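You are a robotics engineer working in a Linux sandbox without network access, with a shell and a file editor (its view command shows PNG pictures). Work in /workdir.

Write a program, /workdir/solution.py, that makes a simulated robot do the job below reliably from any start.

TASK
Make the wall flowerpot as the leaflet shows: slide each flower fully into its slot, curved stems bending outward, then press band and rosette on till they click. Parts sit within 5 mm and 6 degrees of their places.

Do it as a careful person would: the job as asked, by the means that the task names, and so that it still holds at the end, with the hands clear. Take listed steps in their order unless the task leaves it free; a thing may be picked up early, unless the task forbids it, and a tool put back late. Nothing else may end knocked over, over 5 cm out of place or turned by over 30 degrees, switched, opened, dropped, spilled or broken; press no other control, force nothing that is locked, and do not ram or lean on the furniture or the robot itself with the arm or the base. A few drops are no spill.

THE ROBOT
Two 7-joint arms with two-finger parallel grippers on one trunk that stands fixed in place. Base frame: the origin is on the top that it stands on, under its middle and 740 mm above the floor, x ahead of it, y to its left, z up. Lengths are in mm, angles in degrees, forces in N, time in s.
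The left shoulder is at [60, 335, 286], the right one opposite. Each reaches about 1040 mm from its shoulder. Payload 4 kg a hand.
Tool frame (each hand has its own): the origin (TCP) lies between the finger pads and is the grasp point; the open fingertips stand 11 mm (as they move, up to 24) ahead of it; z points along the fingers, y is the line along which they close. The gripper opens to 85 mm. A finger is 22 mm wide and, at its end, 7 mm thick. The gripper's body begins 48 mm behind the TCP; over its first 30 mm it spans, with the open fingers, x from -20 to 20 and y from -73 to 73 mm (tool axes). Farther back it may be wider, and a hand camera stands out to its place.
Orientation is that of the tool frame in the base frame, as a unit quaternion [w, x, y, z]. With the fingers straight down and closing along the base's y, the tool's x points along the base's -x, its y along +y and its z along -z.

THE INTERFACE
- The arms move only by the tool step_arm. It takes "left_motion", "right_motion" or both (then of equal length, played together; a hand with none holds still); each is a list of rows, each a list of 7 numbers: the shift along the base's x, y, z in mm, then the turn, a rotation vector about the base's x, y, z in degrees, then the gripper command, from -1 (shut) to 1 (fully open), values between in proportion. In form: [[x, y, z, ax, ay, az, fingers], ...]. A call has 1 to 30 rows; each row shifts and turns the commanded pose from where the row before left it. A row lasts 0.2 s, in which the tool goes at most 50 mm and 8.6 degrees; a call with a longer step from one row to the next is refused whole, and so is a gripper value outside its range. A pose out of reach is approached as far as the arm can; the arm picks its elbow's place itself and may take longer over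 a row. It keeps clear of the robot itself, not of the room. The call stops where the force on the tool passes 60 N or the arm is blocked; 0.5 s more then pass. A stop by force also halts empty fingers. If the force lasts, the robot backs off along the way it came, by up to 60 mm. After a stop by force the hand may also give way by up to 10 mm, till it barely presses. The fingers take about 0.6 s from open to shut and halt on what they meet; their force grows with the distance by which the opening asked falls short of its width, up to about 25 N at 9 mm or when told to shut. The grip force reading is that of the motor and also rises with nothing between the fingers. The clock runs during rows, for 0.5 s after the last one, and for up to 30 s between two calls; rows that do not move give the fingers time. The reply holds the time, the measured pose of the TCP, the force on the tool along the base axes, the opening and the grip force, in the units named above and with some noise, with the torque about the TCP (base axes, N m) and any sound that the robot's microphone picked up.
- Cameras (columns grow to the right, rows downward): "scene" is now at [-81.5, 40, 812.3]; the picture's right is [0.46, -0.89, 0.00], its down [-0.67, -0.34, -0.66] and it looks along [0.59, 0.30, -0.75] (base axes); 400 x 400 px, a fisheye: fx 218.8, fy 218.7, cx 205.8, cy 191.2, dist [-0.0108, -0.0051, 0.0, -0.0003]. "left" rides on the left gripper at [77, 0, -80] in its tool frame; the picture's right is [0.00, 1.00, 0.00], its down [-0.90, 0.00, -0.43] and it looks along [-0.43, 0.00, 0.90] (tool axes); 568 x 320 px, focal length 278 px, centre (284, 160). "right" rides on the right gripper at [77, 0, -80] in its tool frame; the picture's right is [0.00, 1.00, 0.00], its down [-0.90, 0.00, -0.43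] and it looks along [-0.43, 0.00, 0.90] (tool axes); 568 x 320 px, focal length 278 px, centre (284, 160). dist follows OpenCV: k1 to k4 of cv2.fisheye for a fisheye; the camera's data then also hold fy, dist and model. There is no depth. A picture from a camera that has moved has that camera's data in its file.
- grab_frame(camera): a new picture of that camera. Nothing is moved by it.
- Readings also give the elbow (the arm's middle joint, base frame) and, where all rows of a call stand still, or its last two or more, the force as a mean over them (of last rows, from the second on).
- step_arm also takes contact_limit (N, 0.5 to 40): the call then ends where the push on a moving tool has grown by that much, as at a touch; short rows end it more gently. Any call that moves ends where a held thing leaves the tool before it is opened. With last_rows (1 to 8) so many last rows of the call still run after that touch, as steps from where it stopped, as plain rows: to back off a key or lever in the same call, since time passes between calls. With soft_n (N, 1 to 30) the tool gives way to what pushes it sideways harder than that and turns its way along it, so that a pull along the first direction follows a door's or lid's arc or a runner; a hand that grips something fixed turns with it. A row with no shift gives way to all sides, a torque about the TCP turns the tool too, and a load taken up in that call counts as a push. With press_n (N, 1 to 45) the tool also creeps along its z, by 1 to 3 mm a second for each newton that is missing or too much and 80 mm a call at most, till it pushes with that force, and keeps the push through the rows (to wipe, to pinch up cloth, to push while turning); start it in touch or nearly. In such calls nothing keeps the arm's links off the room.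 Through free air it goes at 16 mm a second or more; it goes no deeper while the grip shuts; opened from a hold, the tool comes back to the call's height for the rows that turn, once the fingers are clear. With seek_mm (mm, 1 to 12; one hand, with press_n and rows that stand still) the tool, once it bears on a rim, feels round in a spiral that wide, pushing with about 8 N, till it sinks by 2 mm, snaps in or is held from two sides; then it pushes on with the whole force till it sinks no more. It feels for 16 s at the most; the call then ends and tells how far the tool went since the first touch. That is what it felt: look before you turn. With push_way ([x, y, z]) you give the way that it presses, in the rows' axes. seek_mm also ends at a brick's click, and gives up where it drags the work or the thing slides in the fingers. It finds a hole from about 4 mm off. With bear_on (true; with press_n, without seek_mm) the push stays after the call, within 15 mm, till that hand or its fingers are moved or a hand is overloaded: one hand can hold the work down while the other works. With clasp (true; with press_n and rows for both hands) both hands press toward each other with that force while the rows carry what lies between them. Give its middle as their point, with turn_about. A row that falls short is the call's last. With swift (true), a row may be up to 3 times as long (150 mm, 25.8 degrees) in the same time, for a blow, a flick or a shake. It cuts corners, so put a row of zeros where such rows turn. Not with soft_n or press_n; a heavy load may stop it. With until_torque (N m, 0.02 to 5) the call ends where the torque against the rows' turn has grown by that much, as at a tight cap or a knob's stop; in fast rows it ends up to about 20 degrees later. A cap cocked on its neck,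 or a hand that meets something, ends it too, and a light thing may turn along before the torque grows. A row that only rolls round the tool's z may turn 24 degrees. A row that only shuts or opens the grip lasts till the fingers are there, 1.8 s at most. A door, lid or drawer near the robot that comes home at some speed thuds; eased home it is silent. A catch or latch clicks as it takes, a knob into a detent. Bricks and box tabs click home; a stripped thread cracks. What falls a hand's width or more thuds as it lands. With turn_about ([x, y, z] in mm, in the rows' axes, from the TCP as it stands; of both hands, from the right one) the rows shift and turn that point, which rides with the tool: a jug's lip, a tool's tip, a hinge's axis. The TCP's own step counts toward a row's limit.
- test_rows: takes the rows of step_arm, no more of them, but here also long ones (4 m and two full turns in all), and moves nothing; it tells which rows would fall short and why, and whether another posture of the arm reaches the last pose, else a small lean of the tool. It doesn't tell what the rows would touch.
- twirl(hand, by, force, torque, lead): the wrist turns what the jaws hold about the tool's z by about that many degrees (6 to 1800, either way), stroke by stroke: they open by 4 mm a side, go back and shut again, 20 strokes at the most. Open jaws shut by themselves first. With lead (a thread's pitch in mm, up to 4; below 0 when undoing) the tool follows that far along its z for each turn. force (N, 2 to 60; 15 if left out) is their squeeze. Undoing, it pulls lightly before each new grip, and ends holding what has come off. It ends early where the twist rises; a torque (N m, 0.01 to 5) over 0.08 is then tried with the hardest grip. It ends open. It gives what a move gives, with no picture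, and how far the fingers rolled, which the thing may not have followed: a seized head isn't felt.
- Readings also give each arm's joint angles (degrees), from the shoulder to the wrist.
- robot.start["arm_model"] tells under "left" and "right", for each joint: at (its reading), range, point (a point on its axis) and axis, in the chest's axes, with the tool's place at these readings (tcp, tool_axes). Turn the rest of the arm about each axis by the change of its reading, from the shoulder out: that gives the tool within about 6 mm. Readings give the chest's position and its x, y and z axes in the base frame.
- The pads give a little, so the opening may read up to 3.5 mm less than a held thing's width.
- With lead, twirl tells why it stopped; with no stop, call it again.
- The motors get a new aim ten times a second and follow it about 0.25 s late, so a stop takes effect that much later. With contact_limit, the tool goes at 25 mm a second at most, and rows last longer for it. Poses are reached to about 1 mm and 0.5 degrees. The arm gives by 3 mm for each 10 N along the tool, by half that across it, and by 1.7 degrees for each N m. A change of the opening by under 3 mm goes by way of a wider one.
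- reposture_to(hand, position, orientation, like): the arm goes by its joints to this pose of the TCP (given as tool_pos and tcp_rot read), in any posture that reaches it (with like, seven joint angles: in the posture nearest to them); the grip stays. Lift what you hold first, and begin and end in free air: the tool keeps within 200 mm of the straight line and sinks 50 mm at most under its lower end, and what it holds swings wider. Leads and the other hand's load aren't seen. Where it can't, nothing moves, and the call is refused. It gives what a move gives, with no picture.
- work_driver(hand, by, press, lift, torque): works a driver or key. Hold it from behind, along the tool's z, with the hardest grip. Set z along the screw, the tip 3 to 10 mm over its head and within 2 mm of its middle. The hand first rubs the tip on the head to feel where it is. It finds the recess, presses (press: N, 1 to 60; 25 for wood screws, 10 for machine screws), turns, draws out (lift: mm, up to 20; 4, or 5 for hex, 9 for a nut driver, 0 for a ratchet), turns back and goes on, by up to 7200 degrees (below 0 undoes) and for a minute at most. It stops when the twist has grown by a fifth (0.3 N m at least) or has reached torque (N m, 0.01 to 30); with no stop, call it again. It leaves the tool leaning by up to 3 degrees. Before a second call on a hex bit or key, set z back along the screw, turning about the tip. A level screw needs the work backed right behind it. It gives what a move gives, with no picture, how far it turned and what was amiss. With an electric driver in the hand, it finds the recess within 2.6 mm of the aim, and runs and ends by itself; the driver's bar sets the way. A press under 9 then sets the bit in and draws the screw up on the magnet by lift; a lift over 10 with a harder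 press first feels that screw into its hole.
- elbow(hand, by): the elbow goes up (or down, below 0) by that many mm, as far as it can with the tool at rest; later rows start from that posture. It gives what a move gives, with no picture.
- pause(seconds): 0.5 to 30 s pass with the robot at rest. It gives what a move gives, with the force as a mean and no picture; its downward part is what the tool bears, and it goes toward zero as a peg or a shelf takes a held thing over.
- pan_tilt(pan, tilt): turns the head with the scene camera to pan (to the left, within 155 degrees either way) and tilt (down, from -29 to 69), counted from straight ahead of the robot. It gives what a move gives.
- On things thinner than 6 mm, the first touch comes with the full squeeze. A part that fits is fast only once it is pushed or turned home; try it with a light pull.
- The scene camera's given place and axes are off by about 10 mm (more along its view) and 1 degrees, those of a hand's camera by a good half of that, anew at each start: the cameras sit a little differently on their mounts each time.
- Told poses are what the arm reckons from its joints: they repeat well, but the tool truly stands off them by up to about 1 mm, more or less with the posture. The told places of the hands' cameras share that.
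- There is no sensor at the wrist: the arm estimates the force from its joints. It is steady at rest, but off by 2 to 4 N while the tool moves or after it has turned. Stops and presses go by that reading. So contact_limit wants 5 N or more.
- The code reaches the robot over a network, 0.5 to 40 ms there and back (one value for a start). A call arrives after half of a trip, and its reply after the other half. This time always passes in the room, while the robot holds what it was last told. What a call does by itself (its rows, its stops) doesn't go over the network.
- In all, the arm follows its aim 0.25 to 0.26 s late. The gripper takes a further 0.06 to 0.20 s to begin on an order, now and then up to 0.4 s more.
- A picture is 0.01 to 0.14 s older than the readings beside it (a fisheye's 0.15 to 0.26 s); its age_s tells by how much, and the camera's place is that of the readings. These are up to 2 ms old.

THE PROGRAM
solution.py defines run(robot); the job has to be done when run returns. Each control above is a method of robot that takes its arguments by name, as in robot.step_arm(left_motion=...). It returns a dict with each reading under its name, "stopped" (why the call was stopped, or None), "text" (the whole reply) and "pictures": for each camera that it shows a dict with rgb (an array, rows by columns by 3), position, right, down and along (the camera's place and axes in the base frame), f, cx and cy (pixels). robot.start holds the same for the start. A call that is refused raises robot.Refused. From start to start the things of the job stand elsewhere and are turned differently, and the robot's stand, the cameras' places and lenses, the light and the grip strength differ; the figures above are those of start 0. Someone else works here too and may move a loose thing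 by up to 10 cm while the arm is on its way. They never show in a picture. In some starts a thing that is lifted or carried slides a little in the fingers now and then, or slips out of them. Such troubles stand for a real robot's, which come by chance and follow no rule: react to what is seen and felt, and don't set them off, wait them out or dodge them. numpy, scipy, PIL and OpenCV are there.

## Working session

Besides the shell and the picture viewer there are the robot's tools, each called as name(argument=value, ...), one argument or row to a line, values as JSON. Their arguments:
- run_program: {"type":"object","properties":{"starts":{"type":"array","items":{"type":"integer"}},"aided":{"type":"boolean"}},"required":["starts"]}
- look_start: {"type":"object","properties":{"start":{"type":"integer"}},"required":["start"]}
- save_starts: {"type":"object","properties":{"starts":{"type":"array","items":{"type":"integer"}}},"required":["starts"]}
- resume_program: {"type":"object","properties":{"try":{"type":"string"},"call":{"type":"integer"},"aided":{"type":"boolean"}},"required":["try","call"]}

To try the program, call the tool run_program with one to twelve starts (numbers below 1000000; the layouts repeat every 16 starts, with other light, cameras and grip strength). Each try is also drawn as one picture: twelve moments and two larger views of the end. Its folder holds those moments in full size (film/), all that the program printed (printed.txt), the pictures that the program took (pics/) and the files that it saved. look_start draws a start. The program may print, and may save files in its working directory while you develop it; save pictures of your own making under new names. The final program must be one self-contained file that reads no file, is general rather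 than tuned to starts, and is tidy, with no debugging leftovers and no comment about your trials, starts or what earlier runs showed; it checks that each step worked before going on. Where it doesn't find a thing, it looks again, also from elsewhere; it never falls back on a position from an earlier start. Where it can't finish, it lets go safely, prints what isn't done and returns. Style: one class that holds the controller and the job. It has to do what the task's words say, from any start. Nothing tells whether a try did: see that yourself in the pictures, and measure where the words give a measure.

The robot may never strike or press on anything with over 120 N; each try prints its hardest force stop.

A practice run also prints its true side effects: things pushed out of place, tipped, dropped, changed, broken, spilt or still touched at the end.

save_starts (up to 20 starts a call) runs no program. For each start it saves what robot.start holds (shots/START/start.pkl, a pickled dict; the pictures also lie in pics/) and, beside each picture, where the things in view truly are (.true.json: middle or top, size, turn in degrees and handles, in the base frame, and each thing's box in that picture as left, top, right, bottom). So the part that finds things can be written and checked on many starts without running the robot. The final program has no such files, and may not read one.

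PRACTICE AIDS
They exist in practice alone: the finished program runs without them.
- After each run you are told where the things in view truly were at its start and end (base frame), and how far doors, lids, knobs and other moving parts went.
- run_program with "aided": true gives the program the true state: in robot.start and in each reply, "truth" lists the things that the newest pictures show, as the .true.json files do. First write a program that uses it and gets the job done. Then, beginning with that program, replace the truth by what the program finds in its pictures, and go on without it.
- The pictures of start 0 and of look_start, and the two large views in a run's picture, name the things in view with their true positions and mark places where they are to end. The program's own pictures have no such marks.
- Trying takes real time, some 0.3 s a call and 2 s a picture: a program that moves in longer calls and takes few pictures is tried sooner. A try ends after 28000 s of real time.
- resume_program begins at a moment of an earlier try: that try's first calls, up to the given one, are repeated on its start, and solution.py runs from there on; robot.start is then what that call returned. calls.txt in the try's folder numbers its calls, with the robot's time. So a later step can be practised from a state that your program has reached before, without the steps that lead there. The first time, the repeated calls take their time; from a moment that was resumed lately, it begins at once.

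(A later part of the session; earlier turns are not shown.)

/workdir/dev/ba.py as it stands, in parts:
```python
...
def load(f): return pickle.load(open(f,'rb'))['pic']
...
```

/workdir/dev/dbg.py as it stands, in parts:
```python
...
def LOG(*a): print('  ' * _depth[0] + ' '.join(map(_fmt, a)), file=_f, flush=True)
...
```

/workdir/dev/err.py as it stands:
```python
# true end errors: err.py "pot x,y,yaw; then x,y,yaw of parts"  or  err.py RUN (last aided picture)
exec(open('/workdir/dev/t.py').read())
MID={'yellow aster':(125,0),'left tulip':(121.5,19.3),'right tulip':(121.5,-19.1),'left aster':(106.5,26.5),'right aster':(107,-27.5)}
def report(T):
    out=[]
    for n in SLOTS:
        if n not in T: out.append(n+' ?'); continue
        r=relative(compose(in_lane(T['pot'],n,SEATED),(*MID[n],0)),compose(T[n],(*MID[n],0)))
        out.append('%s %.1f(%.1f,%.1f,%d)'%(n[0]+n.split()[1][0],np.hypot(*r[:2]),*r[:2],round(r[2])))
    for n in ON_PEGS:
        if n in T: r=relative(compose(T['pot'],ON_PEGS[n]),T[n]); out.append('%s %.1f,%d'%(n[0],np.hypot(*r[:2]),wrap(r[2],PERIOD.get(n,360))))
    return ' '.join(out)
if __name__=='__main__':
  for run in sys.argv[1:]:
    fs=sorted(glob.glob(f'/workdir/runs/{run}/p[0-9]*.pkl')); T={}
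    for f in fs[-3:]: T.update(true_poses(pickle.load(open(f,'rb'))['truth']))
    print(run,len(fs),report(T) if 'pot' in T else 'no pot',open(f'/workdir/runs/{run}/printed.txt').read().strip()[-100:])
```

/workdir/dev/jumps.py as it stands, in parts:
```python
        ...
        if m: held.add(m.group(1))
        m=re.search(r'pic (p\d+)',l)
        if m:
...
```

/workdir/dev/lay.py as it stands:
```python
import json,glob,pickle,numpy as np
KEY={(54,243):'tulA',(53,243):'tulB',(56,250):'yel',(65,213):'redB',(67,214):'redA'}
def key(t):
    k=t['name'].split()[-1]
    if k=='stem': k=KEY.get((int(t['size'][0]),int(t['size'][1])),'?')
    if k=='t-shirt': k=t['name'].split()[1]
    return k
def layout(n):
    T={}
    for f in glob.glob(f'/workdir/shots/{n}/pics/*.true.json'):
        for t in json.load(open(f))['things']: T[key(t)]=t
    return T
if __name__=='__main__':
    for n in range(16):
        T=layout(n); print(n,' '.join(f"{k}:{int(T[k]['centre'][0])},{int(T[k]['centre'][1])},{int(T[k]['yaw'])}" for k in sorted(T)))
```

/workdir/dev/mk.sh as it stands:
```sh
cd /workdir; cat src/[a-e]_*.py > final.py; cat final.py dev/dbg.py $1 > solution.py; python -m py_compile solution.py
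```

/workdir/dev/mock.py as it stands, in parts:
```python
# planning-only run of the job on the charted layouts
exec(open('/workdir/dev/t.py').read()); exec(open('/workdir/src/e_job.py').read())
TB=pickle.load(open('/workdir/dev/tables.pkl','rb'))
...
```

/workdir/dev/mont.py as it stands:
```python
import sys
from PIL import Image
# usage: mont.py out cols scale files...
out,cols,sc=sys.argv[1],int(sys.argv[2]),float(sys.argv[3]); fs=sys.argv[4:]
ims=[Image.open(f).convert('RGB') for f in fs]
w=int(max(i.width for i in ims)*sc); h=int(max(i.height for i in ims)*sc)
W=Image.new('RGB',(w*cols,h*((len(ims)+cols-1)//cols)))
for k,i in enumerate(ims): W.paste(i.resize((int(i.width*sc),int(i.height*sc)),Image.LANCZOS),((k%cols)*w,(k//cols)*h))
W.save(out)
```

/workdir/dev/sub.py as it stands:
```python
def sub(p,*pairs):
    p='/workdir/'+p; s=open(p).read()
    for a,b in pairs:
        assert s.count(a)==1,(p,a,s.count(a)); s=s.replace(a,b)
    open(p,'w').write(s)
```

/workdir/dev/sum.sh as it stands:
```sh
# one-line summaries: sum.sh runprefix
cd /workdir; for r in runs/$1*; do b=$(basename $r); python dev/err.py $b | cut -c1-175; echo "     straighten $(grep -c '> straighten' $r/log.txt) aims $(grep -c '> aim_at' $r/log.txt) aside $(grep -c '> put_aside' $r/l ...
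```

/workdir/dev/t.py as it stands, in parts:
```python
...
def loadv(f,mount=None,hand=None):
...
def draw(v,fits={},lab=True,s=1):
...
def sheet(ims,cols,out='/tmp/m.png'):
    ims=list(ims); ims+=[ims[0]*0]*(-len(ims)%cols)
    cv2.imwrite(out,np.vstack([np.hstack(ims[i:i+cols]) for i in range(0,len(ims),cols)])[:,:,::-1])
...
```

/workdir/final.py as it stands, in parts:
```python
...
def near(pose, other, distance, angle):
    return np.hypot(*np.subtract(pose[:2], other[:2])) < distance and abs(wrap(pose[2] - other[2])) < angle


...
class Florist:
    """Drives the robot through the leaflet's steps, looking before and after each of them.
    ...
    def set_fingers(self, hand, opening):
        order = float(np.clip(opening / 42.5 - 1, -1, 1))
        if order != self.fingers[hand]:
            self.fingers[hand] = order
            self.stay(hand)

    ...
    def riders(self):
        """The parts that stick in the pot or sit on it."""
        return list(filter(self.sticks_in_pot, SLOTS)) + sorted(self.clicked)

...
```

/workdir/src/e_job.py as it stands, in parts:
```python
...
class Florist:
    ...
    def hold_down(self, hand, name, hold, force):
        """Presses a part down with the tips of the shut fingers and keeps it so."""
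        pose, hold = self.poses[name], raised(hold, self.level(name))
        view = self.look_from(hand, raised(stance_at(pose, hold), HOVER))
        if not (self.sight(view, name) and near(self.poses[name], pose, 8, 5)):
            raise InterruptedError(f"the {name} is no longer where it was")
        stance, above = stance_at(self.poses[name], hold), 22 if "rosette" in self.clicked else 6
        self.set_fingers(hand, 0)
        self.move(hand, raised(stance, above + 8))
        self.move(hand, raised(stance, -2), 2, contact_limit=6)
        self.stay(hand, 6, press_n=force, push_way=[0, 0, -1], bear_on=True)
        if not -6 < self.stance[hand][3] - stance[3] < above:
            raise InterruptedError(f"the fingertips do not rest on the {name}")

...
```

run_program(
  starts=[3,9],
  aided=true,
)

```text
start 3: the program ran to its end; ended at 360 s after 152 calls; force stops 0; side effects: none; picture: runs/052_start3/film.png
truly, at the start (base frame, mm): slotted flowerpot middle [285.0, 534.0, 19.0], turned 161.0 degrees; aster stem middle [279.0, 686.0, 11.0], turned -86.0 degrees; tulip stem middle [247.0, 195.0, 11.0], turned 102.0 degrees; aster stem middle [222.0, 972.0, 11.0], turned 86.0 degrees; tulip stem middle [200.0, 848.0, 11.0], turned 74.0 degrees; aster stem middle [264.0, 316.0, 11.0], turned 92.0 degrees; scalloped rim band middle [230.0, 37.0, 6.0], turned -124.0 degrees; foam rosette middle [66.0, 608.0, 8.0], turned -113.0 degrees; folded white t-shirt middle [251.0, -175.0, 30.0], turned 91.0 degrees; folded blue t-shirt middle [256.0, -169.0, 10.0], turned 89.0 degrees
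truly, at the end (base frame, mm): slotted flowerpot middle [226.0, 497.0, 19.0], turned 162.0 degrees; tulip stem middle [229.0, 185.0, 11.0], turned 102.0 degrees; aster stem middle [249.0, 952.0, 11.0], turned 87.0 degrees; tulip stem middle [179.0, 869.0, 11.0], turned 75.0 degrees; aster stem middle [264.0, 316.0, 11.0], turned 92.0 degrees; scalloped rim band middle [196.0, 3.0, 6.0], turned -124.0 degrees; foam rosette middle [85.0, 641.0, 8.0], turned -115.0 degrees; leaflet middle [-97.0, 664.0, 133.0], turned 96.0 degrees
pot 20 asked [-28. -21.   0.] got [-28. -21.   3.]
yellow aster -20 asked [ 28. -21.   0.] got [ 26. -16.   1.]
left aster 35 asked [-30.  19.  -0.] got [-24.  16.  -0.]
right tulip 45 asked [-28.  21.   0.] got [-21.  20.  -0.]
band 20 asked [-25. -25.  -0.] got [-15. -14.   0.]
rosette 45 asked [21. 28. -0.] got [25. 21.  3.]
pot 45 asked [-31. -16.   0.] got [-31. -15.  -1.]
left tulip 20 asked [-30. -19.   0.] got [-19.  -9.   0.]
rosette 20 asked [-16.  31.   0.] got [-8. 13. 17.]
band 45 asked [-25. -25.   0.] got [-20. -19.  -0.]
Not done: yellow aster, left tulip, right tulip, left aster, right aster, band, rosette

start 9: the program ran to its end; ended at 319 s after 135 calls; force stops 0; side effects: none; picture: runs/052_start9/film.png
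truly, at the start (base frame, mm): slotted flowerpot middle [320.0, 559.0, 19.0], turned 55.0 degrees; aster stem middle [262.0, 737.0, 11.0], turned 90.0 degrees; tulip stem middle [276.0, 256.0, 11.0], turned 88.0 degrees; aster stem middle [193.0, 989.0, 11.0], turned 84.0 degrees; tulip stem middle [218.0, 864.0, 11.0], turned 89.0 degrees; aster stem middle [265.0, 347.0, 11.0], turned -89.0 degrees; scalloped rim band middle [319.0, 97.0, 6.0], turned 145.0 degrees; folded white t-shirt middle [301.0, -125.0, 30.0], turned 91.0 degrees; folded blue t-shirt middle [306.0, -119.0, 10.0], turned 89.0 degrees
truly, at the end (base frame, mm): slotted flowerpot middle [313.0, 564.0, 19.0], turned 55.0 degrees; aster stem middle [245.0, 718.0, 11.0], turned 90.0 degrees; tulip stem middle [300.0, 243.0, 11.0], turned 89.0 degrees; aster stem middle [219.0, 973.0, 11.0], turned 84.0 degrees; tulip stem middle [244.0, 852.0, 11.0], turned 90.0 degrees; aster stem middle [265.0, 347.0, 11.0], turned -89.0 degrees; scalloped rim band middle [301.0, 111.0, 6.0], turned 145.0 degrees; foam rosette middle [199.0, 596.0, 8.0], turned -54.0 degrees; leaflet middle [-69.0, 665.0, 133.0], turned 99.0 degrees
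pot 20 asked [-27. -22.  -0.] got [-26. -22.  -0.]
yellow aster -20 asked [ 28. -21.  -0.] got [ 25. -16.   0.]
left aster 35 asked [-23. -26.   0.] got [-18. -21.  -0.]
right tulip 45 asked [ 30. -19.   0.] got [ 25. -12.   1.]
band 20 asked [-30.  19.   0.] got [-20.  13.  -0.]
rosette 45 asked [25. 25. -0.] got [28. 18.  3.]
pot 45 asked [19. 29.  0.] got [20. 28.  0.]
left tulip 20 asked [ 30. -19.   0.] got [ 23. -12.   0.]
rosette 20 InterruptedError('the rosette is no longer where it was')
band 45 InterruptedError('the left hand did not get to its place')
Not done: yellow aster, left tulip, right tulip, left aster, right aster, band, rosette
```

```bash
cd /workdir && cat > /tmp/ed.py <<'EOF'
exec(open('/workdir/dev/sub.py').read())
sub('src/e_job.py',("near(self.poses[name], pose, 8, 5))","near(self.poses[name], pose, 8, 10))"))
EOF
python /tmp/ed.py; sh dev/mk.sh; export OMP_NUM_THREADS=1 OPENBLAS_NUM_THREADS=1; (for k in 0 1; do nohup python dev/mc.py r $((146+k)) 706 2 > /tmp/mc_$k.txt 2>&1 & done); ls runs/049_start225/pics/*.png | tail -26 | xargs -n1 basename | tr '\n' ' '; tail -135 runs/049_start225/calls.txt | awk '{printf "%s %s %s; ", $1,$2,substr($4,1,4)}'; cd runs/049_start225/pics;  python /workdir/dev/mont.py /tmp/m1.png 3 0.8 $(ls *.png | tail -20 | head -18)
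```

```text
518_left.png 520_left.png 522_left.png 524_left.png 538_left.png 544_left.png 550_left.png 556_left.png 562_left.png 569_left.png 587_left.png 589_left.png 591_left.png 593_left.png 595_left.png 597_left.png 600_left.png 602_left.png 604_left.png 606_left.png 608_left.png 610_left.png 624_left.png 629_left.png 639_left.png 641_left.png 458 866.2 repo; 459 867.9 repo; 460 868.6 step; 461 868.6 grab; 462 869.6 step; 463 873.1 step; 464 875.2 step; 465 876.1 step; 466 877.2 step; 467 878.6 step; 468 879.7 step; 469 880.8 step; 470 881.5 step; 471 887.3 repo; 472 887.3 grab; 473 897.4 repo; 474 897.4 grab; 475 903.5 repo; 476 903.5 grab; 477 906.1 repo; 478 906.1 grab; 479 907.5 step; 480 908.4 step; 481 910.0 step; 482 910.9 step; 483 912.6 step; 484 915.4 repo; 485 918.1 repo; 486 921.0 repo; 487 923.7 repo; 488 926.5 repo; 489 929.4 repo; 490 930.1 step; 491 930.1 grab; 492 931.0 step; 493 934.9 step; 494 937.0 step; 495 939.1 step; 496 940.2 step; 497 940.2 grab; 498 941.2 step; 499 944.2 step; 500 946.3 step; 501 948.4 step; 502 949.5 step; 503 949.5 grab; 504 950.5 step; 505 953.2 step; 506 955.3 step; 507 957.4 step; 508 958.5 step; 509 958.5 grab; 510 959.5 step; 511 962.2 step; 512 964.3 step; 513 966.4 step; 514 967.7 step; 515 967.7 grab; 516 968.8 step; 517 971.5 step; 518 973.6 step; 519 975.7 step; 520 976.8 step; 521 976.8 grab; 522 977.8 step; 523 980.2 step; 524 982.3 step; 525 984.4 step; 526 985.7 step; 527 988.2 repo; 528 991.0 repo; 529 993.8 repo; 530 996.7 repo; 531 999.4 repo; 532 1002.1 repo; 533 1005.2 step; 534 1006.1 step; 535 1007.2 step; 536 1008.4 step; 537 1009.7 step; 538 1011.7 repo; 539 1011.7 grab; 540 1013.9 repo; 541 1014.0 grab; 542 1015.5 repo; 543 1015.5 grab; 544 1017.4 repo; 545 1017.5 grab; 546 1019.8 repo; 547 1019.8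 grab; 548 1022.3 repo; 549 1022.3 grab; 550 1024.5 repo; 551 1024.5 grab; 552 1026.2 repo; 553 1026.3 grab; 554 1040.5 repo; 555 1040.5 grab; 556 1050.6 repo; 557 1050.6 grab; 558 1056.8 repo; 559 1056.8 grab; 560 1059.4 repo; 561 1059.5 grab; 562 1060.6 step; 563 1061.5 step; 564 1063.1 step; 565 1064.5 step; 566 1066.2 step; 567 1069.0 repo; 568 1071.6 repo; 569 1074.5 repo; 570 1077.3 repo; 571 1080.1 repo; 572 1082.8 repo; 573 1083.5 step; 574 1083.6 grab; 575 1084.5 step; 576 1086.9 step; 577 1089.0 step; 578 1089.9 step; 579 1090.0 grab; 580 1091.0 step; 581 1094.2 step; 582 1096.3 step; 583 1097.2 step; 584 1098.0 step; 585 1098.9 step; 586 1100.0 step; 587 1101.1 step; 588 1103.8 repo; 589 1103.9 grab; 590 1113.9 repo; 591 1113.9 grab; 592 1117.9 repo; 
```

View /tmp/m1.png

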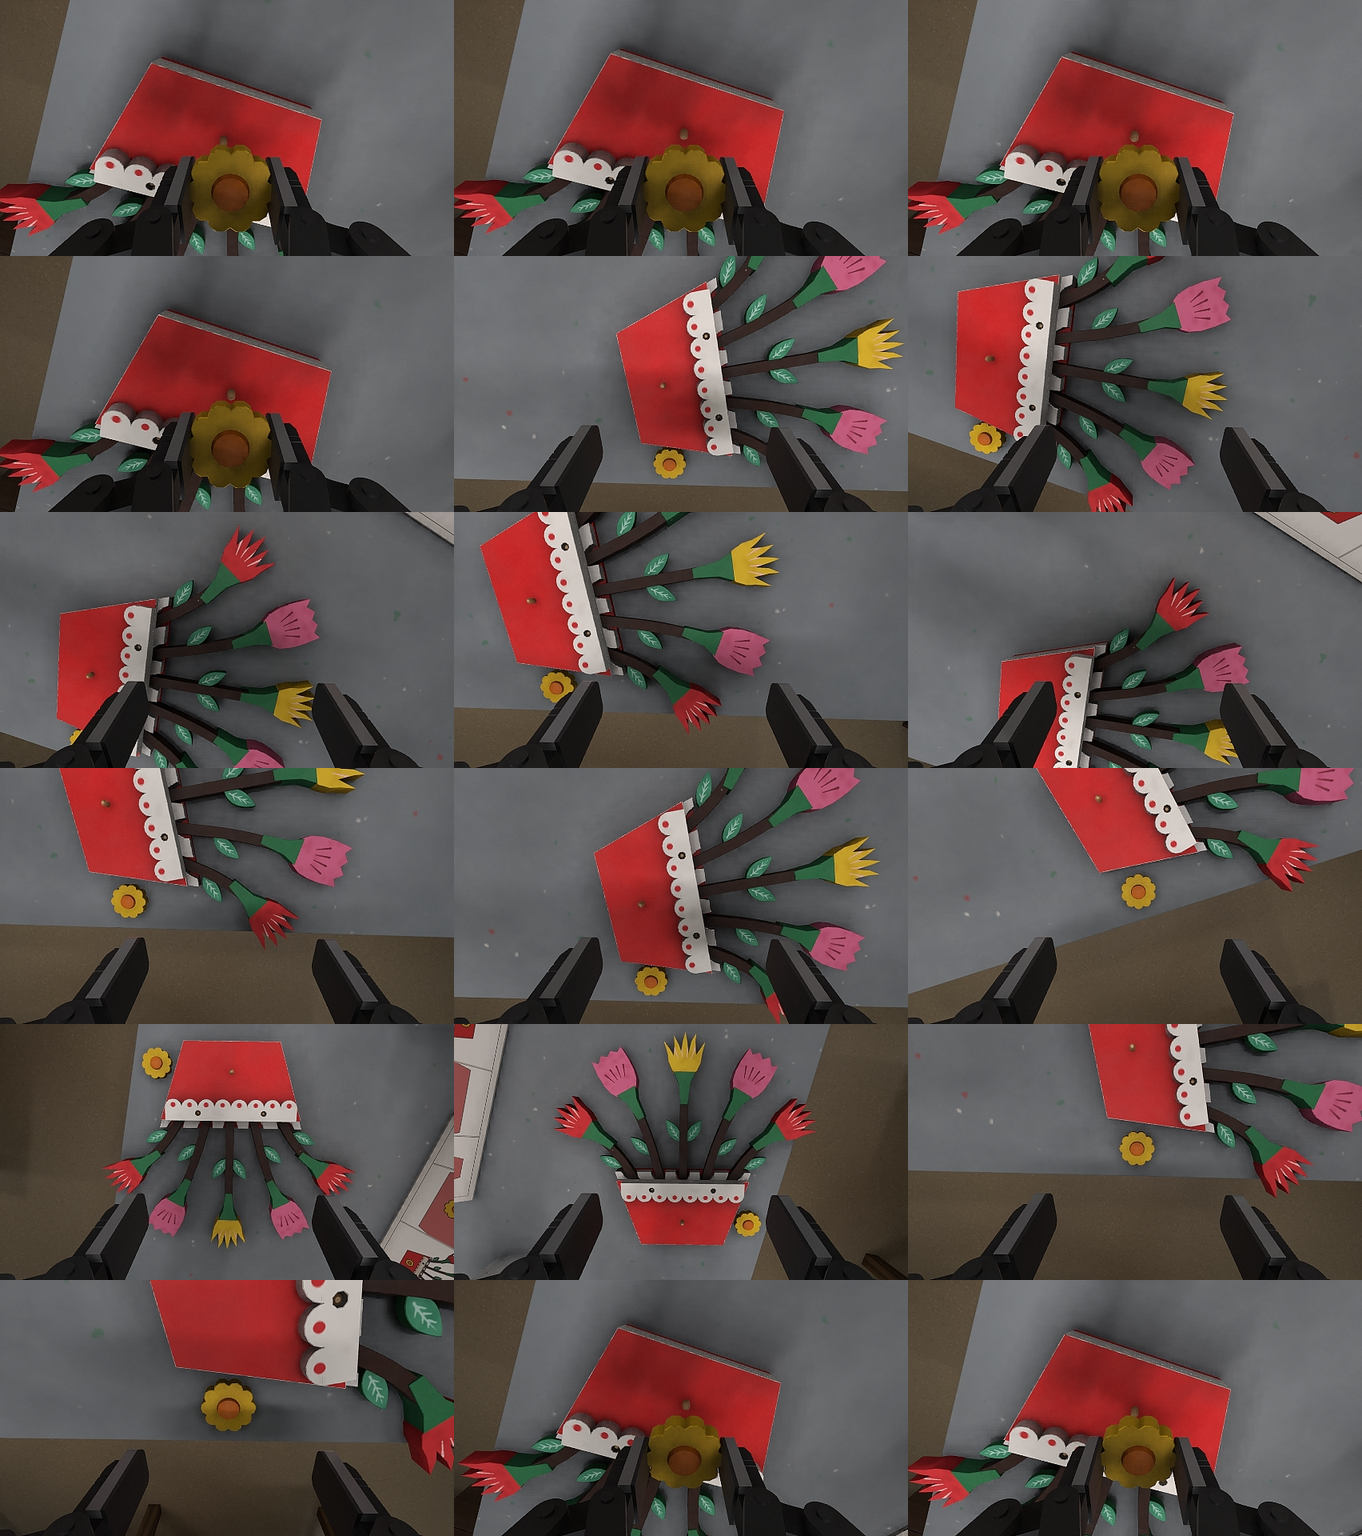

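```bash
sleep 560; cat /tmp/mc_*.txt | wc -l;  grep -c DRAG /tmp/mc_*.txt; grep -h FAIL /tmp/mc_*.txt | sort -k2,2n | cut -c1-220
```

```text
403
/tmp/mc_0.txt:8
/tmp/mc_1.txt:4
274 2 3s P:r/l-20 p/r ya/l-20 <<r [-9. 82. 54.]>> () lt/l () rt/l20 () la/l-20 () ra/r () b/l20 FAIL there is no way to move the rosette
```

```bash
cd /workdir && cat dev/drop.py | head -40; cat > dev/stress.py <<'EOF'


# ---- practice-only: drops or loosens the load at random
_check = Florist.check_load
def _c(self, *a):
    if not hasattr(self, 'rng'): self.rng = np.random.default_rng(int(self.poses['band'][0] * 1e4) % 100000); self.drops = 0
    hand, name = self.load['hand'], self.load['name']
    if not a and self.drops < 5 and self.rng.random() < (0.16 if self.riders() else 0.06):
        self.drops += 1; LOG('FORCED DROP', name, self.poses[name], self.stance[hand]); print('(forced drop:', name + ')')
        self.set_fingers(hand, self.state[hand + '_opening'] + 8); self.set_fingers(hand, 0)
    _check(self, *a)
Florist.check_load = _c
EOF
sh dev/mk.sh dev/stress.py; sleep 120; cat /tmp/mc_*.txt | wc -l; grep -h FAIL /tmp/mc_*.txt | cut -c1-200; pkill -f dev/mc.py
```

```text
def run(robot):
  try:
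    j=RESUME(robot,STATE); name=DROP[0]
    for d in (0,15,-15,30,-30,45,-45,60,-60,90,-90):
        target=compose(compose(j.poses['pot'],np.add(DROP[1],(0,0,d))),(-np.array(BALANCE.get(name,(0,0)))).tolist()+[0])
        plan=j.planned(plan_carry,name,j.poses[name],target,j.ways_to_take(name))
        if plan: break
    hand=plan['hand']
    assert j.carry(name,plan)
    j.set_fingers(hand,60); j.set_fingers(hand,0); TRUE(j,hand,'stem','band','rosette','pot')
    j.let_go()
    for _ in range(DROP[2]):
        try:
            if not j.advance(): break
        except InterruptedError: j.let_go()
  except Exception: LOG(traceback.format_exc())
466
274 2 3s P:r/l-20 p/r ya/l-20 <<r [-9. 82. 54.]>> () lt/l () rt/l20 () la/l-20 () ra/r () b/l20 FAIL there is no way to move the rosette
```

run_program(
  starts=[2,3,4,5,7,10,12,15],
  aided=true,
)

```text
start 2: the program ran to its end; ended at 544 s after 241 calls; force stops 0; side effects: none; picture: runs/053_start2/film.png
truly, at the start (base frame, mm): slotted flowerpot middle [347.0, 164.0, 19.0], turned 81.0 degrees; aster stem middle [322.0, 332.0, 11.0], turned 85.0 degrees; tulip stem middle [301.0, -102.0, 11.0], turned 89.0 degrees; aster stem middle [201.0, 546.0, 11.0], turned 99.0 degrees; tulip stem middle [278.0, 445.0, 11.0], turned 85.0 degrees; aster stem middle [246.0, -9.0, 11.0], turned 98.0 degrees; scalloped rim band middle [287.0, -286.0, 6.0], turned 72.0 degrees; foam rosette middle [195.0, 150.0, 8.0], turned -37.0 degrees
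truly, at the end (base frame, mm): slotted flowerpot middle [158.0, 201.0, 19.0], turned -106.0 degrees; aster stem middle [322.0, 332.0, 11.0], turned 85.0 degrees; tulip stem middle [355.0, 44.0, 11.0], turned -93.0 degrees; aster stem middle [279.0, 165.0, 11.0], turned -107.0 degrees; tulip stem middle [278.0, 445.0, 11.0], turned 85.0 degrees; aster stem middle [246.0, -8.0, 11.0], turned 91.0 degrees; scalloped rim band middle [287.0, -286.0, 6.0], turned 72.0 degrees; foam rosette middle [77.0, 61.0, 8.0], turned -39.0 degrees; folded white t-shirt middle [301.0, -525.0, 30.0], turned 91.0 degrees; folded blue t-shirt middle [306.0, -519.0, 10.0], turned 89.0 degrees
(forced drop: pot)
Setback: the pot has slipped out of the fingers
Setback: the fingers came down on something at the yellow aster
(forced drop: left tulip)
Setback: the left tulip has slipped out of the fingers
(forced drop: left tulip)
Setback: the left tulip has slipped out of the fingers
Stopped: the left tulip is nowhere to be seen
Not done: left tulip, right tulip, left aster, right aster, band, rosette

start 3: the program ran to its end; ended at 1281 s after 688 calls; force stops 0; side effects: none; picture: runs/053_start3/film.png
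truly, at the start (base frame, mm): slotted flowerpot middle [285.0, 534.0, 19.0], turned 161.0 degrees; aster stem middle [279.0, 686.0, 11.0], turned -86.0 degrees; tulip stem middle [247.0, 195.0, 11.0], turned 102.0 degrees; aster stem middle [222.0, 972.0, 11.0], turned 86.0 degrees; tulip stem middle [200.0, 848.0, 11.0], turned 74.0 degrees; aster stem middle [264.0, 316.0, 11.0], turned 92.0 degrees; scalloped rim band middle [230.0, 37.0, 6.0], turned -124.0 degrees; foam rosette middle [66.0, 608.0, 8.0], turned -113.0 degrees; folded white t-shirt middle [251.0, -175.0, 30.0], turned 91.0 degrees; folded blue t-shirt middle [256.0, -169.0, 10.0], turned 89.0 degrees
truly, at the end (base frame, mm): slotted flowerpot middle [313.0, 262.0, 19.0], turned 151.0 degrees; aster stem middle [381.0, 146.0, 11.0], turned -178.0 degrees; tulip stem middle [319.0, 130.0, 11.0], turned 166.0 degrees; aster stem middle [249.0, 152.0, 11.0], turned 149.0 degrees; tulip stem middle [195.0, 202.0, 11.0], turned 134.0 degrees; aster stem middle [176.0, 263.0, 11.0], turned 118.0 degrees; scalloped rim band middle [297.0, 234.0, 35.0], turned 150.0 degrees; foam rosette middle [322.0, 278.0, 37.0], turned 115.0 degrees; leaflet middle [-97.0, 664.0, 133.0], turned 96.0 degrees
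(forced drop: pot)
Setback: the pot has slipped out of the fingers
(forced drop: pot)
Setback: the pot has slipped out of the fingers
(forced drop: yellow aster)
Setback: the yellow aster has slipped out of the fingers
(forced drop: right tulip)
Setback: the right tulip has slipped out of the fingers
(forced drop: right tulip)
Setback: the right tulip has slipped out of the fingers
Setback: the right hand did not get to its place
The flowerpot is finished.

start 4: the program ran to its end; ended at 1130 s after 570 calls; force stops 0; side effects: none; picture: runs/053_start4/film.png
truly, at the start (base frame, mm): slotted flowerpot middle [231.0, 140.0, 19.0], turned -92.0 degrees; aster stem middle [442.0, 340.0, 11.0], turned 167.0 degrees; tulip stem middle [230.0, -152.0, 11.0], turned 90.0 degrees; aster stem middle [221.0, 605.0, 11.0], turned 91.0 degrees; tulip stem middle [223.0, 449.0, 11.0], turned 66.0 degrees; aster stem middle [301.0, -71.0, 11.0], turned 90.0 degrees; scalloped rim band middle [350.0, -220.0, 6.0], turned -178.0 degrees; foam rosette middle [393.0, 142.0, 8.0], turned 34.0 degrees
truly, at the end (base frame, mm): slotted flowerpot middle [311.0, 23.0, 19.0], turned 22.0 degrees; aster stem middle [177.0, 40.0, 11.0], turned 55.0 degrees; tulip stem middle [203.0, 99.0, 11.0], turned 38.0 degrees; aster stem middle [263.0, 140.0, 11.0], turned 22.0 degrees; tulip stem middle [337.0, 153.0, 11.0], turned 6.0 degrees; aster stem middle [396.0, 130.0, 11.0], turned -10.0 degrees; scalloped rim band middle [299.0, 54.0, 35.0], turned 22.0 degrees; foam rosette middle [318.0, 6.0, 37.0], turned 130.0 degrees; folded white t-shirt middle [301.0, -525.0, 30.0], turned 91.0 degrees; folded blue t-shirt middle [307.0, -519.0, 10.0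], turned 89.0 degrees
Setback: the yellow aster is no longer where it was
(forced drop: rosette)
Setback: the rosette has slipped out of the fingers
(forced drop: rosette)
Setback: the rosette has slipped out of the fingers
Setback: the fingers came down on something at the right aster
Setback: the fingers came down on something at the right aster
The flowerpot is finished.

start 5: the program ran to its end; ended at 1654 s after 925 calls; force stops 0; side effects: none; picture: runs/053_start5/film.png
truly, at the start (base frame, mm): slotted flowerpot middle [267.0, 480.0, 19.0], turned -176.0 degrees; aster stem middle [177.0, 629.0, 11.0], turned 77.0 degrees; tulip stem middle [162.0, 111.0, 11.0], turned 93.0 degrees; aster stem middle [155.0, 872.0, 11.0], turned 88.0 degrees; tulip stem middle [239.0, 751.0, 11.0], turned 101.0 degrees; aster stem middle [137.0, 223.0, 11.0], turned 88.0 degrees; scalloped rim band middle [159.0, -45.0, 6.0], turned 146.0 degrees; foam rosette middle [307.0, 353.0, 8.0], turned -146.0 degrees; folded white t-shirt middle [251.0, -275.0, 30.0], turned 91.0 degrees; folded blue t-shirt middle [256.0, -269.0, 10.0], turned 89.0 degrees
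truly, at the end (base frame, mm): slotted flowerpot middle [177.0, 563.0, 19.0], turned 17.0 degrees; aster stem middle [46.0, 592.0, 11.0], turned 50.0 degrees; tulip stem middle [76.0, 647.0, 11.0], turned 33.0 degrees; aster stem middle [139.0, 684.0, 11.0], turned 17.0 degrees; tulip stem middle [213.0, 690.0, 11.0], turned 1.0 degrees; aster stem middle [271.0, 662.0, 11.0], turned -15.0 degrees; scalloped rim band middle [168.0, 594.0, 35.0], turned 17.0 degrees; foam rosette middle [183.0, 545.0, 37.0], turned -55.0 degrees
(forced drop: left aster)
Setback: the left aster has slipped out of the fingers
Setback: the pot is not between the fingers
Setback: the pot has slipped out of the fingers
Setback: the left tulip has slipped out of the fingers
(forced drop: right tulip)
Setback: the right tulip has slipped out of the fingers
(forced drop: left aster)
Setback: the left aster has slipped out of the fingers
(forced drop: left aster)
Setback: the left aster has slipped out of the fingers
(forced drop: left aster)
Setback: the left aster has slipped out of the fingers
Setback: the left aster is not between the fingers
Setback: the left aster is not between the fingers
Setback: the left aster is not between the fingers
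The flowerpot is finished.

start 7: the program ran to its end; ended at 1199 s after 640 calls; force stops 0; side effects: none; picture: runs/053_start7/film.png
truly, at the start (base frame, mm): slotted flowerpot middle [366.0, 558.0, 19.0], turned 94.0 degrees; aster stem middle [288.0, 777.0, 11.0], turned 92.0 degrees; tulip stem middle [260.0, 294.0, 11.0], turned 86.0 degrees; aster stem middle [263.0, 987.0, 11.0], turned 96.0 degrees; tulip stem middle [245.0, 876.0, 11.0], turned 91.0 degrees; aster stem middle [278.0, 387.0, 11.0], turned 95.0 degrees; scalloped rim band middle [226.0, 113.0, 6.0], turned 114.0 degrees; foam rosette middle [221.0, 611.0, 8.0], turned -129.0 degrees; folded white t-shirt middle [301.0, -125.0, 30.0], turned 91.0 degrees; folded blue t-shirt middle [306.0, -119.0, 10.0], turned 89.0 degrees
truly, at the end (base frame, mm): slotted flowerpot middle [194.0, 528.0, 19.0], turned -22.0 degrees; aster stem middle [110.0, 634.0, 11.0], turned 11.0 degrees; tulip stem middle [169.0, 658.0, 11.0], turned -6.0 degrees; aster stem middle [242.0, 646.0, 11.0], turned -22.0 degrees; tulip stem middle [302.0, 604.0, 11.0], turned -38.0 degrees; aster stem middle [329.0, 546.0, 11.0], turned -54.0 degrees; scalloped rim band middle [206.0, 559.0, 35.0], turned -23.0 degrees; foam rosette middle [187.0, 511.0, 37.0], turned -59.0 degrees; leaflet middle [-59.0, 647.0, 133.0], turned 106.0 degrees
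(forced drop: left aster)
Setback: the left aster has slipped out of the fingers
(forced drop: left aster)
Setback: the left aster has slipped out of the fingers
(forced drop: right aster)
Setback: the right aster has slipped out of the fingers
(forced drop: band)
Setback: the band has slipped out of the fingers
(forced drop: band)
Setback: the band has slipped out of the fingers
Setback: the band has slipped out of the fingers
The flowerpot is finished.

start 10: the program ran to its end; ended at 1070 s after 543 calls; force stops 0; side effects: none; picture: runs/053_start10/film.png
truly, at the start (base frame, mm): slotted flowerpot middle [314.0, 205.0, 19.0], turned 14.0 degrees; aster stem middle [256.0, 350.0, 11.0], turned 91.0 degrees; tulip stem middle [267.0, -159.0, 11.0], turned 97.0 degrees; aster stem middle [258.0, 555.0, 11.0], turned 93.0 degrees; tulip stem middle [273.0, 451.0, 11.0], turned 97.0 degrees; aster stem middle [278.0, -22.0, 11.0], turned 101.0 degrees; scalloped rim band middle [248.0, -309.0, 6.0], turned 150.0 degrees; foam rosette middle [104.0, 209.0, 8.0], turned -71.0 degrees
truly, at the end (base frame, mm): slotted flowerpot middle [190.0, 224.0, 19.0], turned -90.0 degrees; aster stem middle [256.0, 341.0, 11.0], turned -57.0 degrees; tulip stem middle [302.0, 294.0, 11.0], turned -75.0 degrees; aster stem middle [316.0, 221.0, 11.0], turned -92.0 degrees; tulip stem middle [300.0, 151.0, 11.0], turned -106.0 degrees; aster stem middle [255.0, 104.0, 11.0], turned -123.0 degrees; scalloped rim band middle [223.0, 223.0, 35.0], turned -91.0 degrees; foam rosette middle [172.0, 224.0, 37.0], turned -90.0 degrees; folded white t-shirt middle [301.0, -525.0, 30.0], turned 91.0 degrees; folded blue t-shirt middle [307.0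, -519.0, 10.0], turned 89.0 degrees
(forced drop: pot)
Setback: the pot has slipped out of the fingers
(forced drop: band)
Setback: the band has slipped out of the fingers
(forced drop: band)
Setback: the band has slipped out of the fingers
(forced drop: rosette)
Setback: the rosette has slipped out of the fingers
The flowerpot is finished.

start 12: the program ran to its end; ended at 1266 s after 663 calls; force stops 0; side effects: none; picture: runs/053_start12/film.png
truly, at the start (base frame, mm): slotted flowerpot middle [302.0, 321.0, 19.0], turned -92.0 degrees; aster stem middle [146.0, 515.0, 11.0], turned 99.0 degrees; tulip stem middle [228.0, -5.0, 11.0], turned 88.0 degrees; aster stem middle [118.0, 732.0, 11.0], turned 89.0 degrees; tulip stem middle [260.0, 638.0, 11.0], turned 85.0 degrees; aster stem middle [137.0, 123.0, 11.0], turned 70.0 degrees; scalloped rim band middle [254.0, -155.0, 6.0], turned -135.0 degrees; foam rosette middle [155.0, 287.0, 8.0], turned -21.0 degrees
truly, at the end (base frame, mm): slotted flowerpot middle [313.0, 237.0, 19.0], turned 150.0 degrees; aster stem middle [381.0, 120.0, 11.0], turned -178.0 degrees; tulip stem middle [321.0, 104.0, 11.0], turned 166.0 degrees; aster stem middle [251.0, 126.0, 11.0], turned 151.0 degrees; tulip stem middle [195.0, 176.0, 11.0], turned 135.0 degrees; aster stem middle [176.0, 236.0, 11.0], turned 119.0 degrees; scalloped rim band middle [297.0, 208.0, 35.0], turned 150.0 degrees; foam rosette middle [322.0, 253.0, 37.0], turned -137.0 degrees; folded white t-shirt middle [251.0, -375.0, 30.0], turned 91.0 degrees; folded blue t-shirt middle [256.0, -369.0, 10.0], turned 89.0 degrees
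(forced drop: left tulip)
Setback: the left tulip has slipped out of the fingers
(forced drop: yellow aster)
Setback: the yellow aster has slipped out of the fingers
(forced drop: left tulip)
Setback: the left tulip has slipped out of the fingers
(forced drop: right tulip)
Setback: the right tulip has slipped out of the fingers
(forced drop: right tulip)
Setback: the right tulip has slipped out of the fingers
The flowerpot is finished.

start 15: the program ran to its end; ended at 1133 s after 601 calls; force stops 0; side effects: none; picture: runs/053_start15/film.png
truly, at the start (base frame, mm): slotted flowerpot middle [284.0, 580.0, 19.0], turned -113.0 degrees; aster stem middle [280.0, 776.0, 11.0], turned 92.0 degrees; tulip stem middle [232.0, 237.0, 11.0], turned 92.0 degrees; aster stem middle [269.0, 979.0, 11.0], turned 69.0 degrees; tulip stem middle [254.0, 861.0, 11.0], turned 88.0 degrees; aster stem middle [311.0, 324.0, 11.0], turned 89.0 degrees; scalloped rim band middle [336.0, 144.0, 6.0], turned 179.0 degrees; foam rosette middle [376.0, 422.0, 8.0], turned 25.0 degrees; folded white t-shirt middle [301.0, -125.0, 30.0], turned 91.0 degrees; folded blue t-shirt middle [306.0, -119.0, 10.0], turned 89.0 degrees
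truly, at the end (base frame, mm): slotted flowerpot middle [358.0, 61.0, 19.0], turned 31.0 degrees; aster stem middle [222.0, 58.0, 11.0], turned 63.0 degrees; tulip stem middle [239.0, 120.0, 11.0], turned 46.0 degrees; aster stem middle [292.0, 170.0, 11.0], turned 30.0 degrees; tulip stem middle [362.0, 193.0, 11.0], turned 15.0 degrees; aster stem middle [427.0, 178.0, 11.0], turned -3.0 degrees; scalloped rim band middle [341.0, 89.0, 35.0], turned 31.0 degrees; foam rosette middle [367.0, 45.0, 37.0], turned 138.0 degrees; leaflet middle [-23.0, 706.0, 133.0], turned 79.0 degrees
(forced drop: band)
Setback: the band has slipped out of the fingers
(forced drop: yellow aster)
Setback: the yellow aster has slipped out of the fingers
(forced drop: yellow aster)
Setback: the yellow aster has slipped out of the fingers
(forced drop: left tulip)
Setback: the left tulip has slipped out of the fingers
Setback: the left aster has slipped out of the fingers
(forced drop: left aster)
Setback: the left aster has slipped out of the fingers
Setback: the left aster has slipped out of the fingers
The flowerpot is finished.
```

```bash
cd /workdir; sh dev/sum.sh 053 | grep "^053" | cut -c1-150; awk '/FORCED DROP left tulip/{c++} c>=2' runs/053_start2/log.txt | cut -c1-170 | head -50; python - <<'EOF'
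exec(open('/workdir/dev/t.py').read())
import re
L=open('/workdir/runs/053_start2/log.txt').read(); i=L.rindex('FORCED DROP'); ps=re.findall(r'pic (p\d+)',L[:i])[-2:]+re.findall(r'pic (p\d+)',L[i:])[:4]
ims=[]
for p in ps:
    v=loadv(f'/workdir/runs/053_start2/{p}.pkl'); ims.append(draw(v,lab=False))
    print(p,[(t['name'],t['centre'],t['yaw'],t['tilt']) for t in v['d']['truth'] if 'tulip' in t['name']])
sheet(ims,2)
EOF
```

```text
053_start10 106 ya 3.0(-0.5,-3.0,-2) lt 2.4(1.3,-2.0,-1) rt 1.6(0.2,-1.6,0) la 1.1(-0.6,0.9,1) ra 3.0(-0.3,-3.0,-1) b 1.1,-1 r 0.0,0 forced drop: rose
053_start12 122 ya 1.9(0.6,1.8,1) lt 2.1(1.4,1.5,0) rt 1.6(1.6,0.2,1) la 0.9(0.7,0.5,0) ra 2.5(2.4,0.9,1) b 0.7,0 r 0.4,1 rop: right tulip)
053_start15 118 ya 1.0(0.9,0.4,-1) lt 1.6(1.6,-0.4,-1) rt 0.8(0.8,0.2,0) la 1.7(1.3,1.1,0) ra 2.8(-0.9,-2.6,-2) b 0.3,0 r 0.6,-1 out of the fingers
053_start2 62 ya 1.3(-0.3,-1.3,-1) lt 208.1(71.3,-195.5,-3) rt 344.7(-153.2,308.8,-153) la 77.2(75.2,17.4,159) ra 95.7(95.1,-10.1,-131) b 484.9,178 r 
053_start3 130 ya 2.7(0.7,-2.6,-2) lt 3.3(1.6,-2.9,-1) rt 2.8(0.2,-2.8,-1) la 1.7(0.8,-1.5,-1) ra 3.0(0.3,-3.0,-1) b 0.9,-1 r 0.4,0 ipped out of the f
053_start4 114 ya 0.7(-0.0,0.7,0) lt 0.7(0.7,-0.1,0) rt 1.5(0.9,-1.2,0) la 1.7(-0.2,1.7,1) ra 1.3(1.1,-0.8,0) b 0.5,0 r 0.4,0 ight aster
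053_start5 178 ya 1.0(0.3,1.0,0) lt 0.6(-0.2,0.5,0) rt 0.7(0.7,0.0,0) la 1.0(-0.7,0.7,1) ra 1.2(0.9,-0.8,0) b 0.9,0 r 1.1,0 ot between the fingers
053_start7 124 ya 0.9(0.9,-0.3,0) lt 1.0(1.0,-0.0,0) rt 0.7(0.7,-0.1,0) la 1.1(0.4,1.0,1) ra 0.9(0.7,-0.5,0) b 0.5,-1 r 0.4,-1 ipped out of the finger
      FORCED DROP left tulip [454.9 -13.9 173.0] [310.0 0.0 -180.0 92.0 0.0]
      . 197 step l 417.60 [310.5, 0.2, 92.0] F [0.2, 0.9, -1.1] op 24.00 {'heard': 'thud'}
      . 198 step l 418.50 [310.4, 0.2, 91.9] F [0.1, 1.0, -0.9] op 0.00
  SETBACK InterruptedError('the left tulip has slipped out of the fingers')
> let_go
  . 199 step l 419.60 [310.4, 0.2, 91.9] F [0.2, 0.8, -1.4] op 26.80
  . 200 step l 420.90 [310.4, 0.2, 91.9] F [0.4, 0.9, -1.2] op 85.20
> advance
  @call 200
  > find left pot [310.0 0.0 -180.0 92.0 0.0]
    . 201 step l 421.80 [309.8, 0.0, 150.2] F [2.0, 0.7, -0.7] op 85.20
    . 202 repo l 428.00 [258.5, 278.9, 217.4] F [2.5, 0.3, 1.2] op 85.20
    pic p045 left
    fit pot {pose=[158.7 200.0 -16.1] score=0.96 seen=1.00 spread=0.34} moved [0.7 0.1 -0.1] lift 0.00
> advance
  @call 203
  > find left left tulip [258.6 278.7 -140.0 217.7 -15.0]
    . 204 repo l 436.10 [308.2, -6.9, 177.6] F [3.4, 0.4, -1.0] op 85.20
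    pic p046 left
    > sight_stray {hand=left} left tulip
      fit left tulip {pose=[175.5 232.1 -68.3] score=0.50 seen=0.39 spread=4.31} moved [-0.2 9.5 -2.3] lift 12.00
    < sight_stray False
    . 206 repo l 441.80 [313.5, 10.2, 297.5] F [2.4, -1.0, -1.7] op 85.20
    pic p047 left
    > sight_stray {hand=left} left tulip
      fit left tulip {pose=[461.6 -39.1 152.2] score=0.48 seen=1.00 spread=1.52} moved [-1.2 15.0 -3.8] lift 0.00
    < sight_stray False
    . 208 repo l 450.60 [289.8, 689.9, 299.5] F [2.4, 1.2, 0.5] op 85.20
    . 209 repo r 457.60 [319.0, -4.9, 237.5] F [-2.2, -0.6, -2.6] op 85.20
    pic p048 right
    > sight_stray {hand=right} left tulip
      fit left tulip {pose=[478.0 6.5 169.7] score=0.48 seen=1.00 spread=1.08} moved [6.2 -1.5 1.7] lift 0.00
    < sight_stray False
    . 211 repo r 465.70 [289.3, -689.9, 299.9] F [-1.1, 1.7, -0.5] op 85.20
    . 212 repo l 469.60 [313.0, -12.3, 238.0] F [4.5, 0.0, -2.2] op 85.20
    pic p049 left
    > sight_stray {hand=left} left tulip
      fit left tulip {pose=[474.2 -0.4 166.3] score=0.53 seen=1.00 spread=1.49} moved [7.1 -34.7 10.3] lift 0.00
      fit left tulip {pose=[472.9 -6.8 163.7] score=0.50 seen=1.00 spread=1.38} moved [-0.2 6.5 -2.6] lift 0.00
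    < sight_stray False
    . 214 repo l 474.70 [369.7, 159.9, 419.8] F [1.5, 1.1, -0.6] op 85.20
    pic p050 left
    . 216 repo l 482.80 [370.2, 480.4, 419.3] F [0.7, -0.8, -0.9] op 85.20
    pic p051 left
    . 218 repo l 486.80 [370.0, 799.6, 419.8] F [2.1, 0.5, -1.2] op 85.20
    pic p052 left
    . 220 repo l 490.40 [289.8, 690.1, 300.0] F [3.8, 0.2, -1.4] op 85.20
    . 221 repo r 494.40 [370.2, -480.2, 420.1] F [-1.7, -0.5, -0.8] op 85.20
    pic p053 right
    . 223 repo r 502.40 [370.1, -160.1, 419.7] F [-2.0, -0.7, -1.2] op 84.80
p043 [('tulip stem', [298.0, -131.0, 11.0], 95.0, 0), ('tulip stem', [278.0, 445.0, 11.0], 85.0, 0)]
p044 [('tulip stem', [298.0, -131.0, 11.0], 95.0, 0), ('tulip stem', [278.0, 445.0, 11.0], 85.0, 0)]
p045 [('tulip stem', [355.0, 44.0, 11.0], -93.0, 180), ('tulip stem', [278.0, 445.0, 11.0], 85.0, 0)]
p046 [('tulip stem', [355.0, 44.0, 11.0], -93.0, 180), ('tulip stem', [278.0, 445.0, 11.0], 85.0, 0)]
p047 [('tulip stem', [355.0, 44.0, 11.0], -93.0, 180), ('tulip stem', [278.0, 445.0, 11.0], 85.0, 0)]
p048 [('tulip stem', [355.0, 44.0, 11.0], -93.0, 180), ('tulip stem', [278.0, 445.0, 11.0], 85.0, 0)]
```

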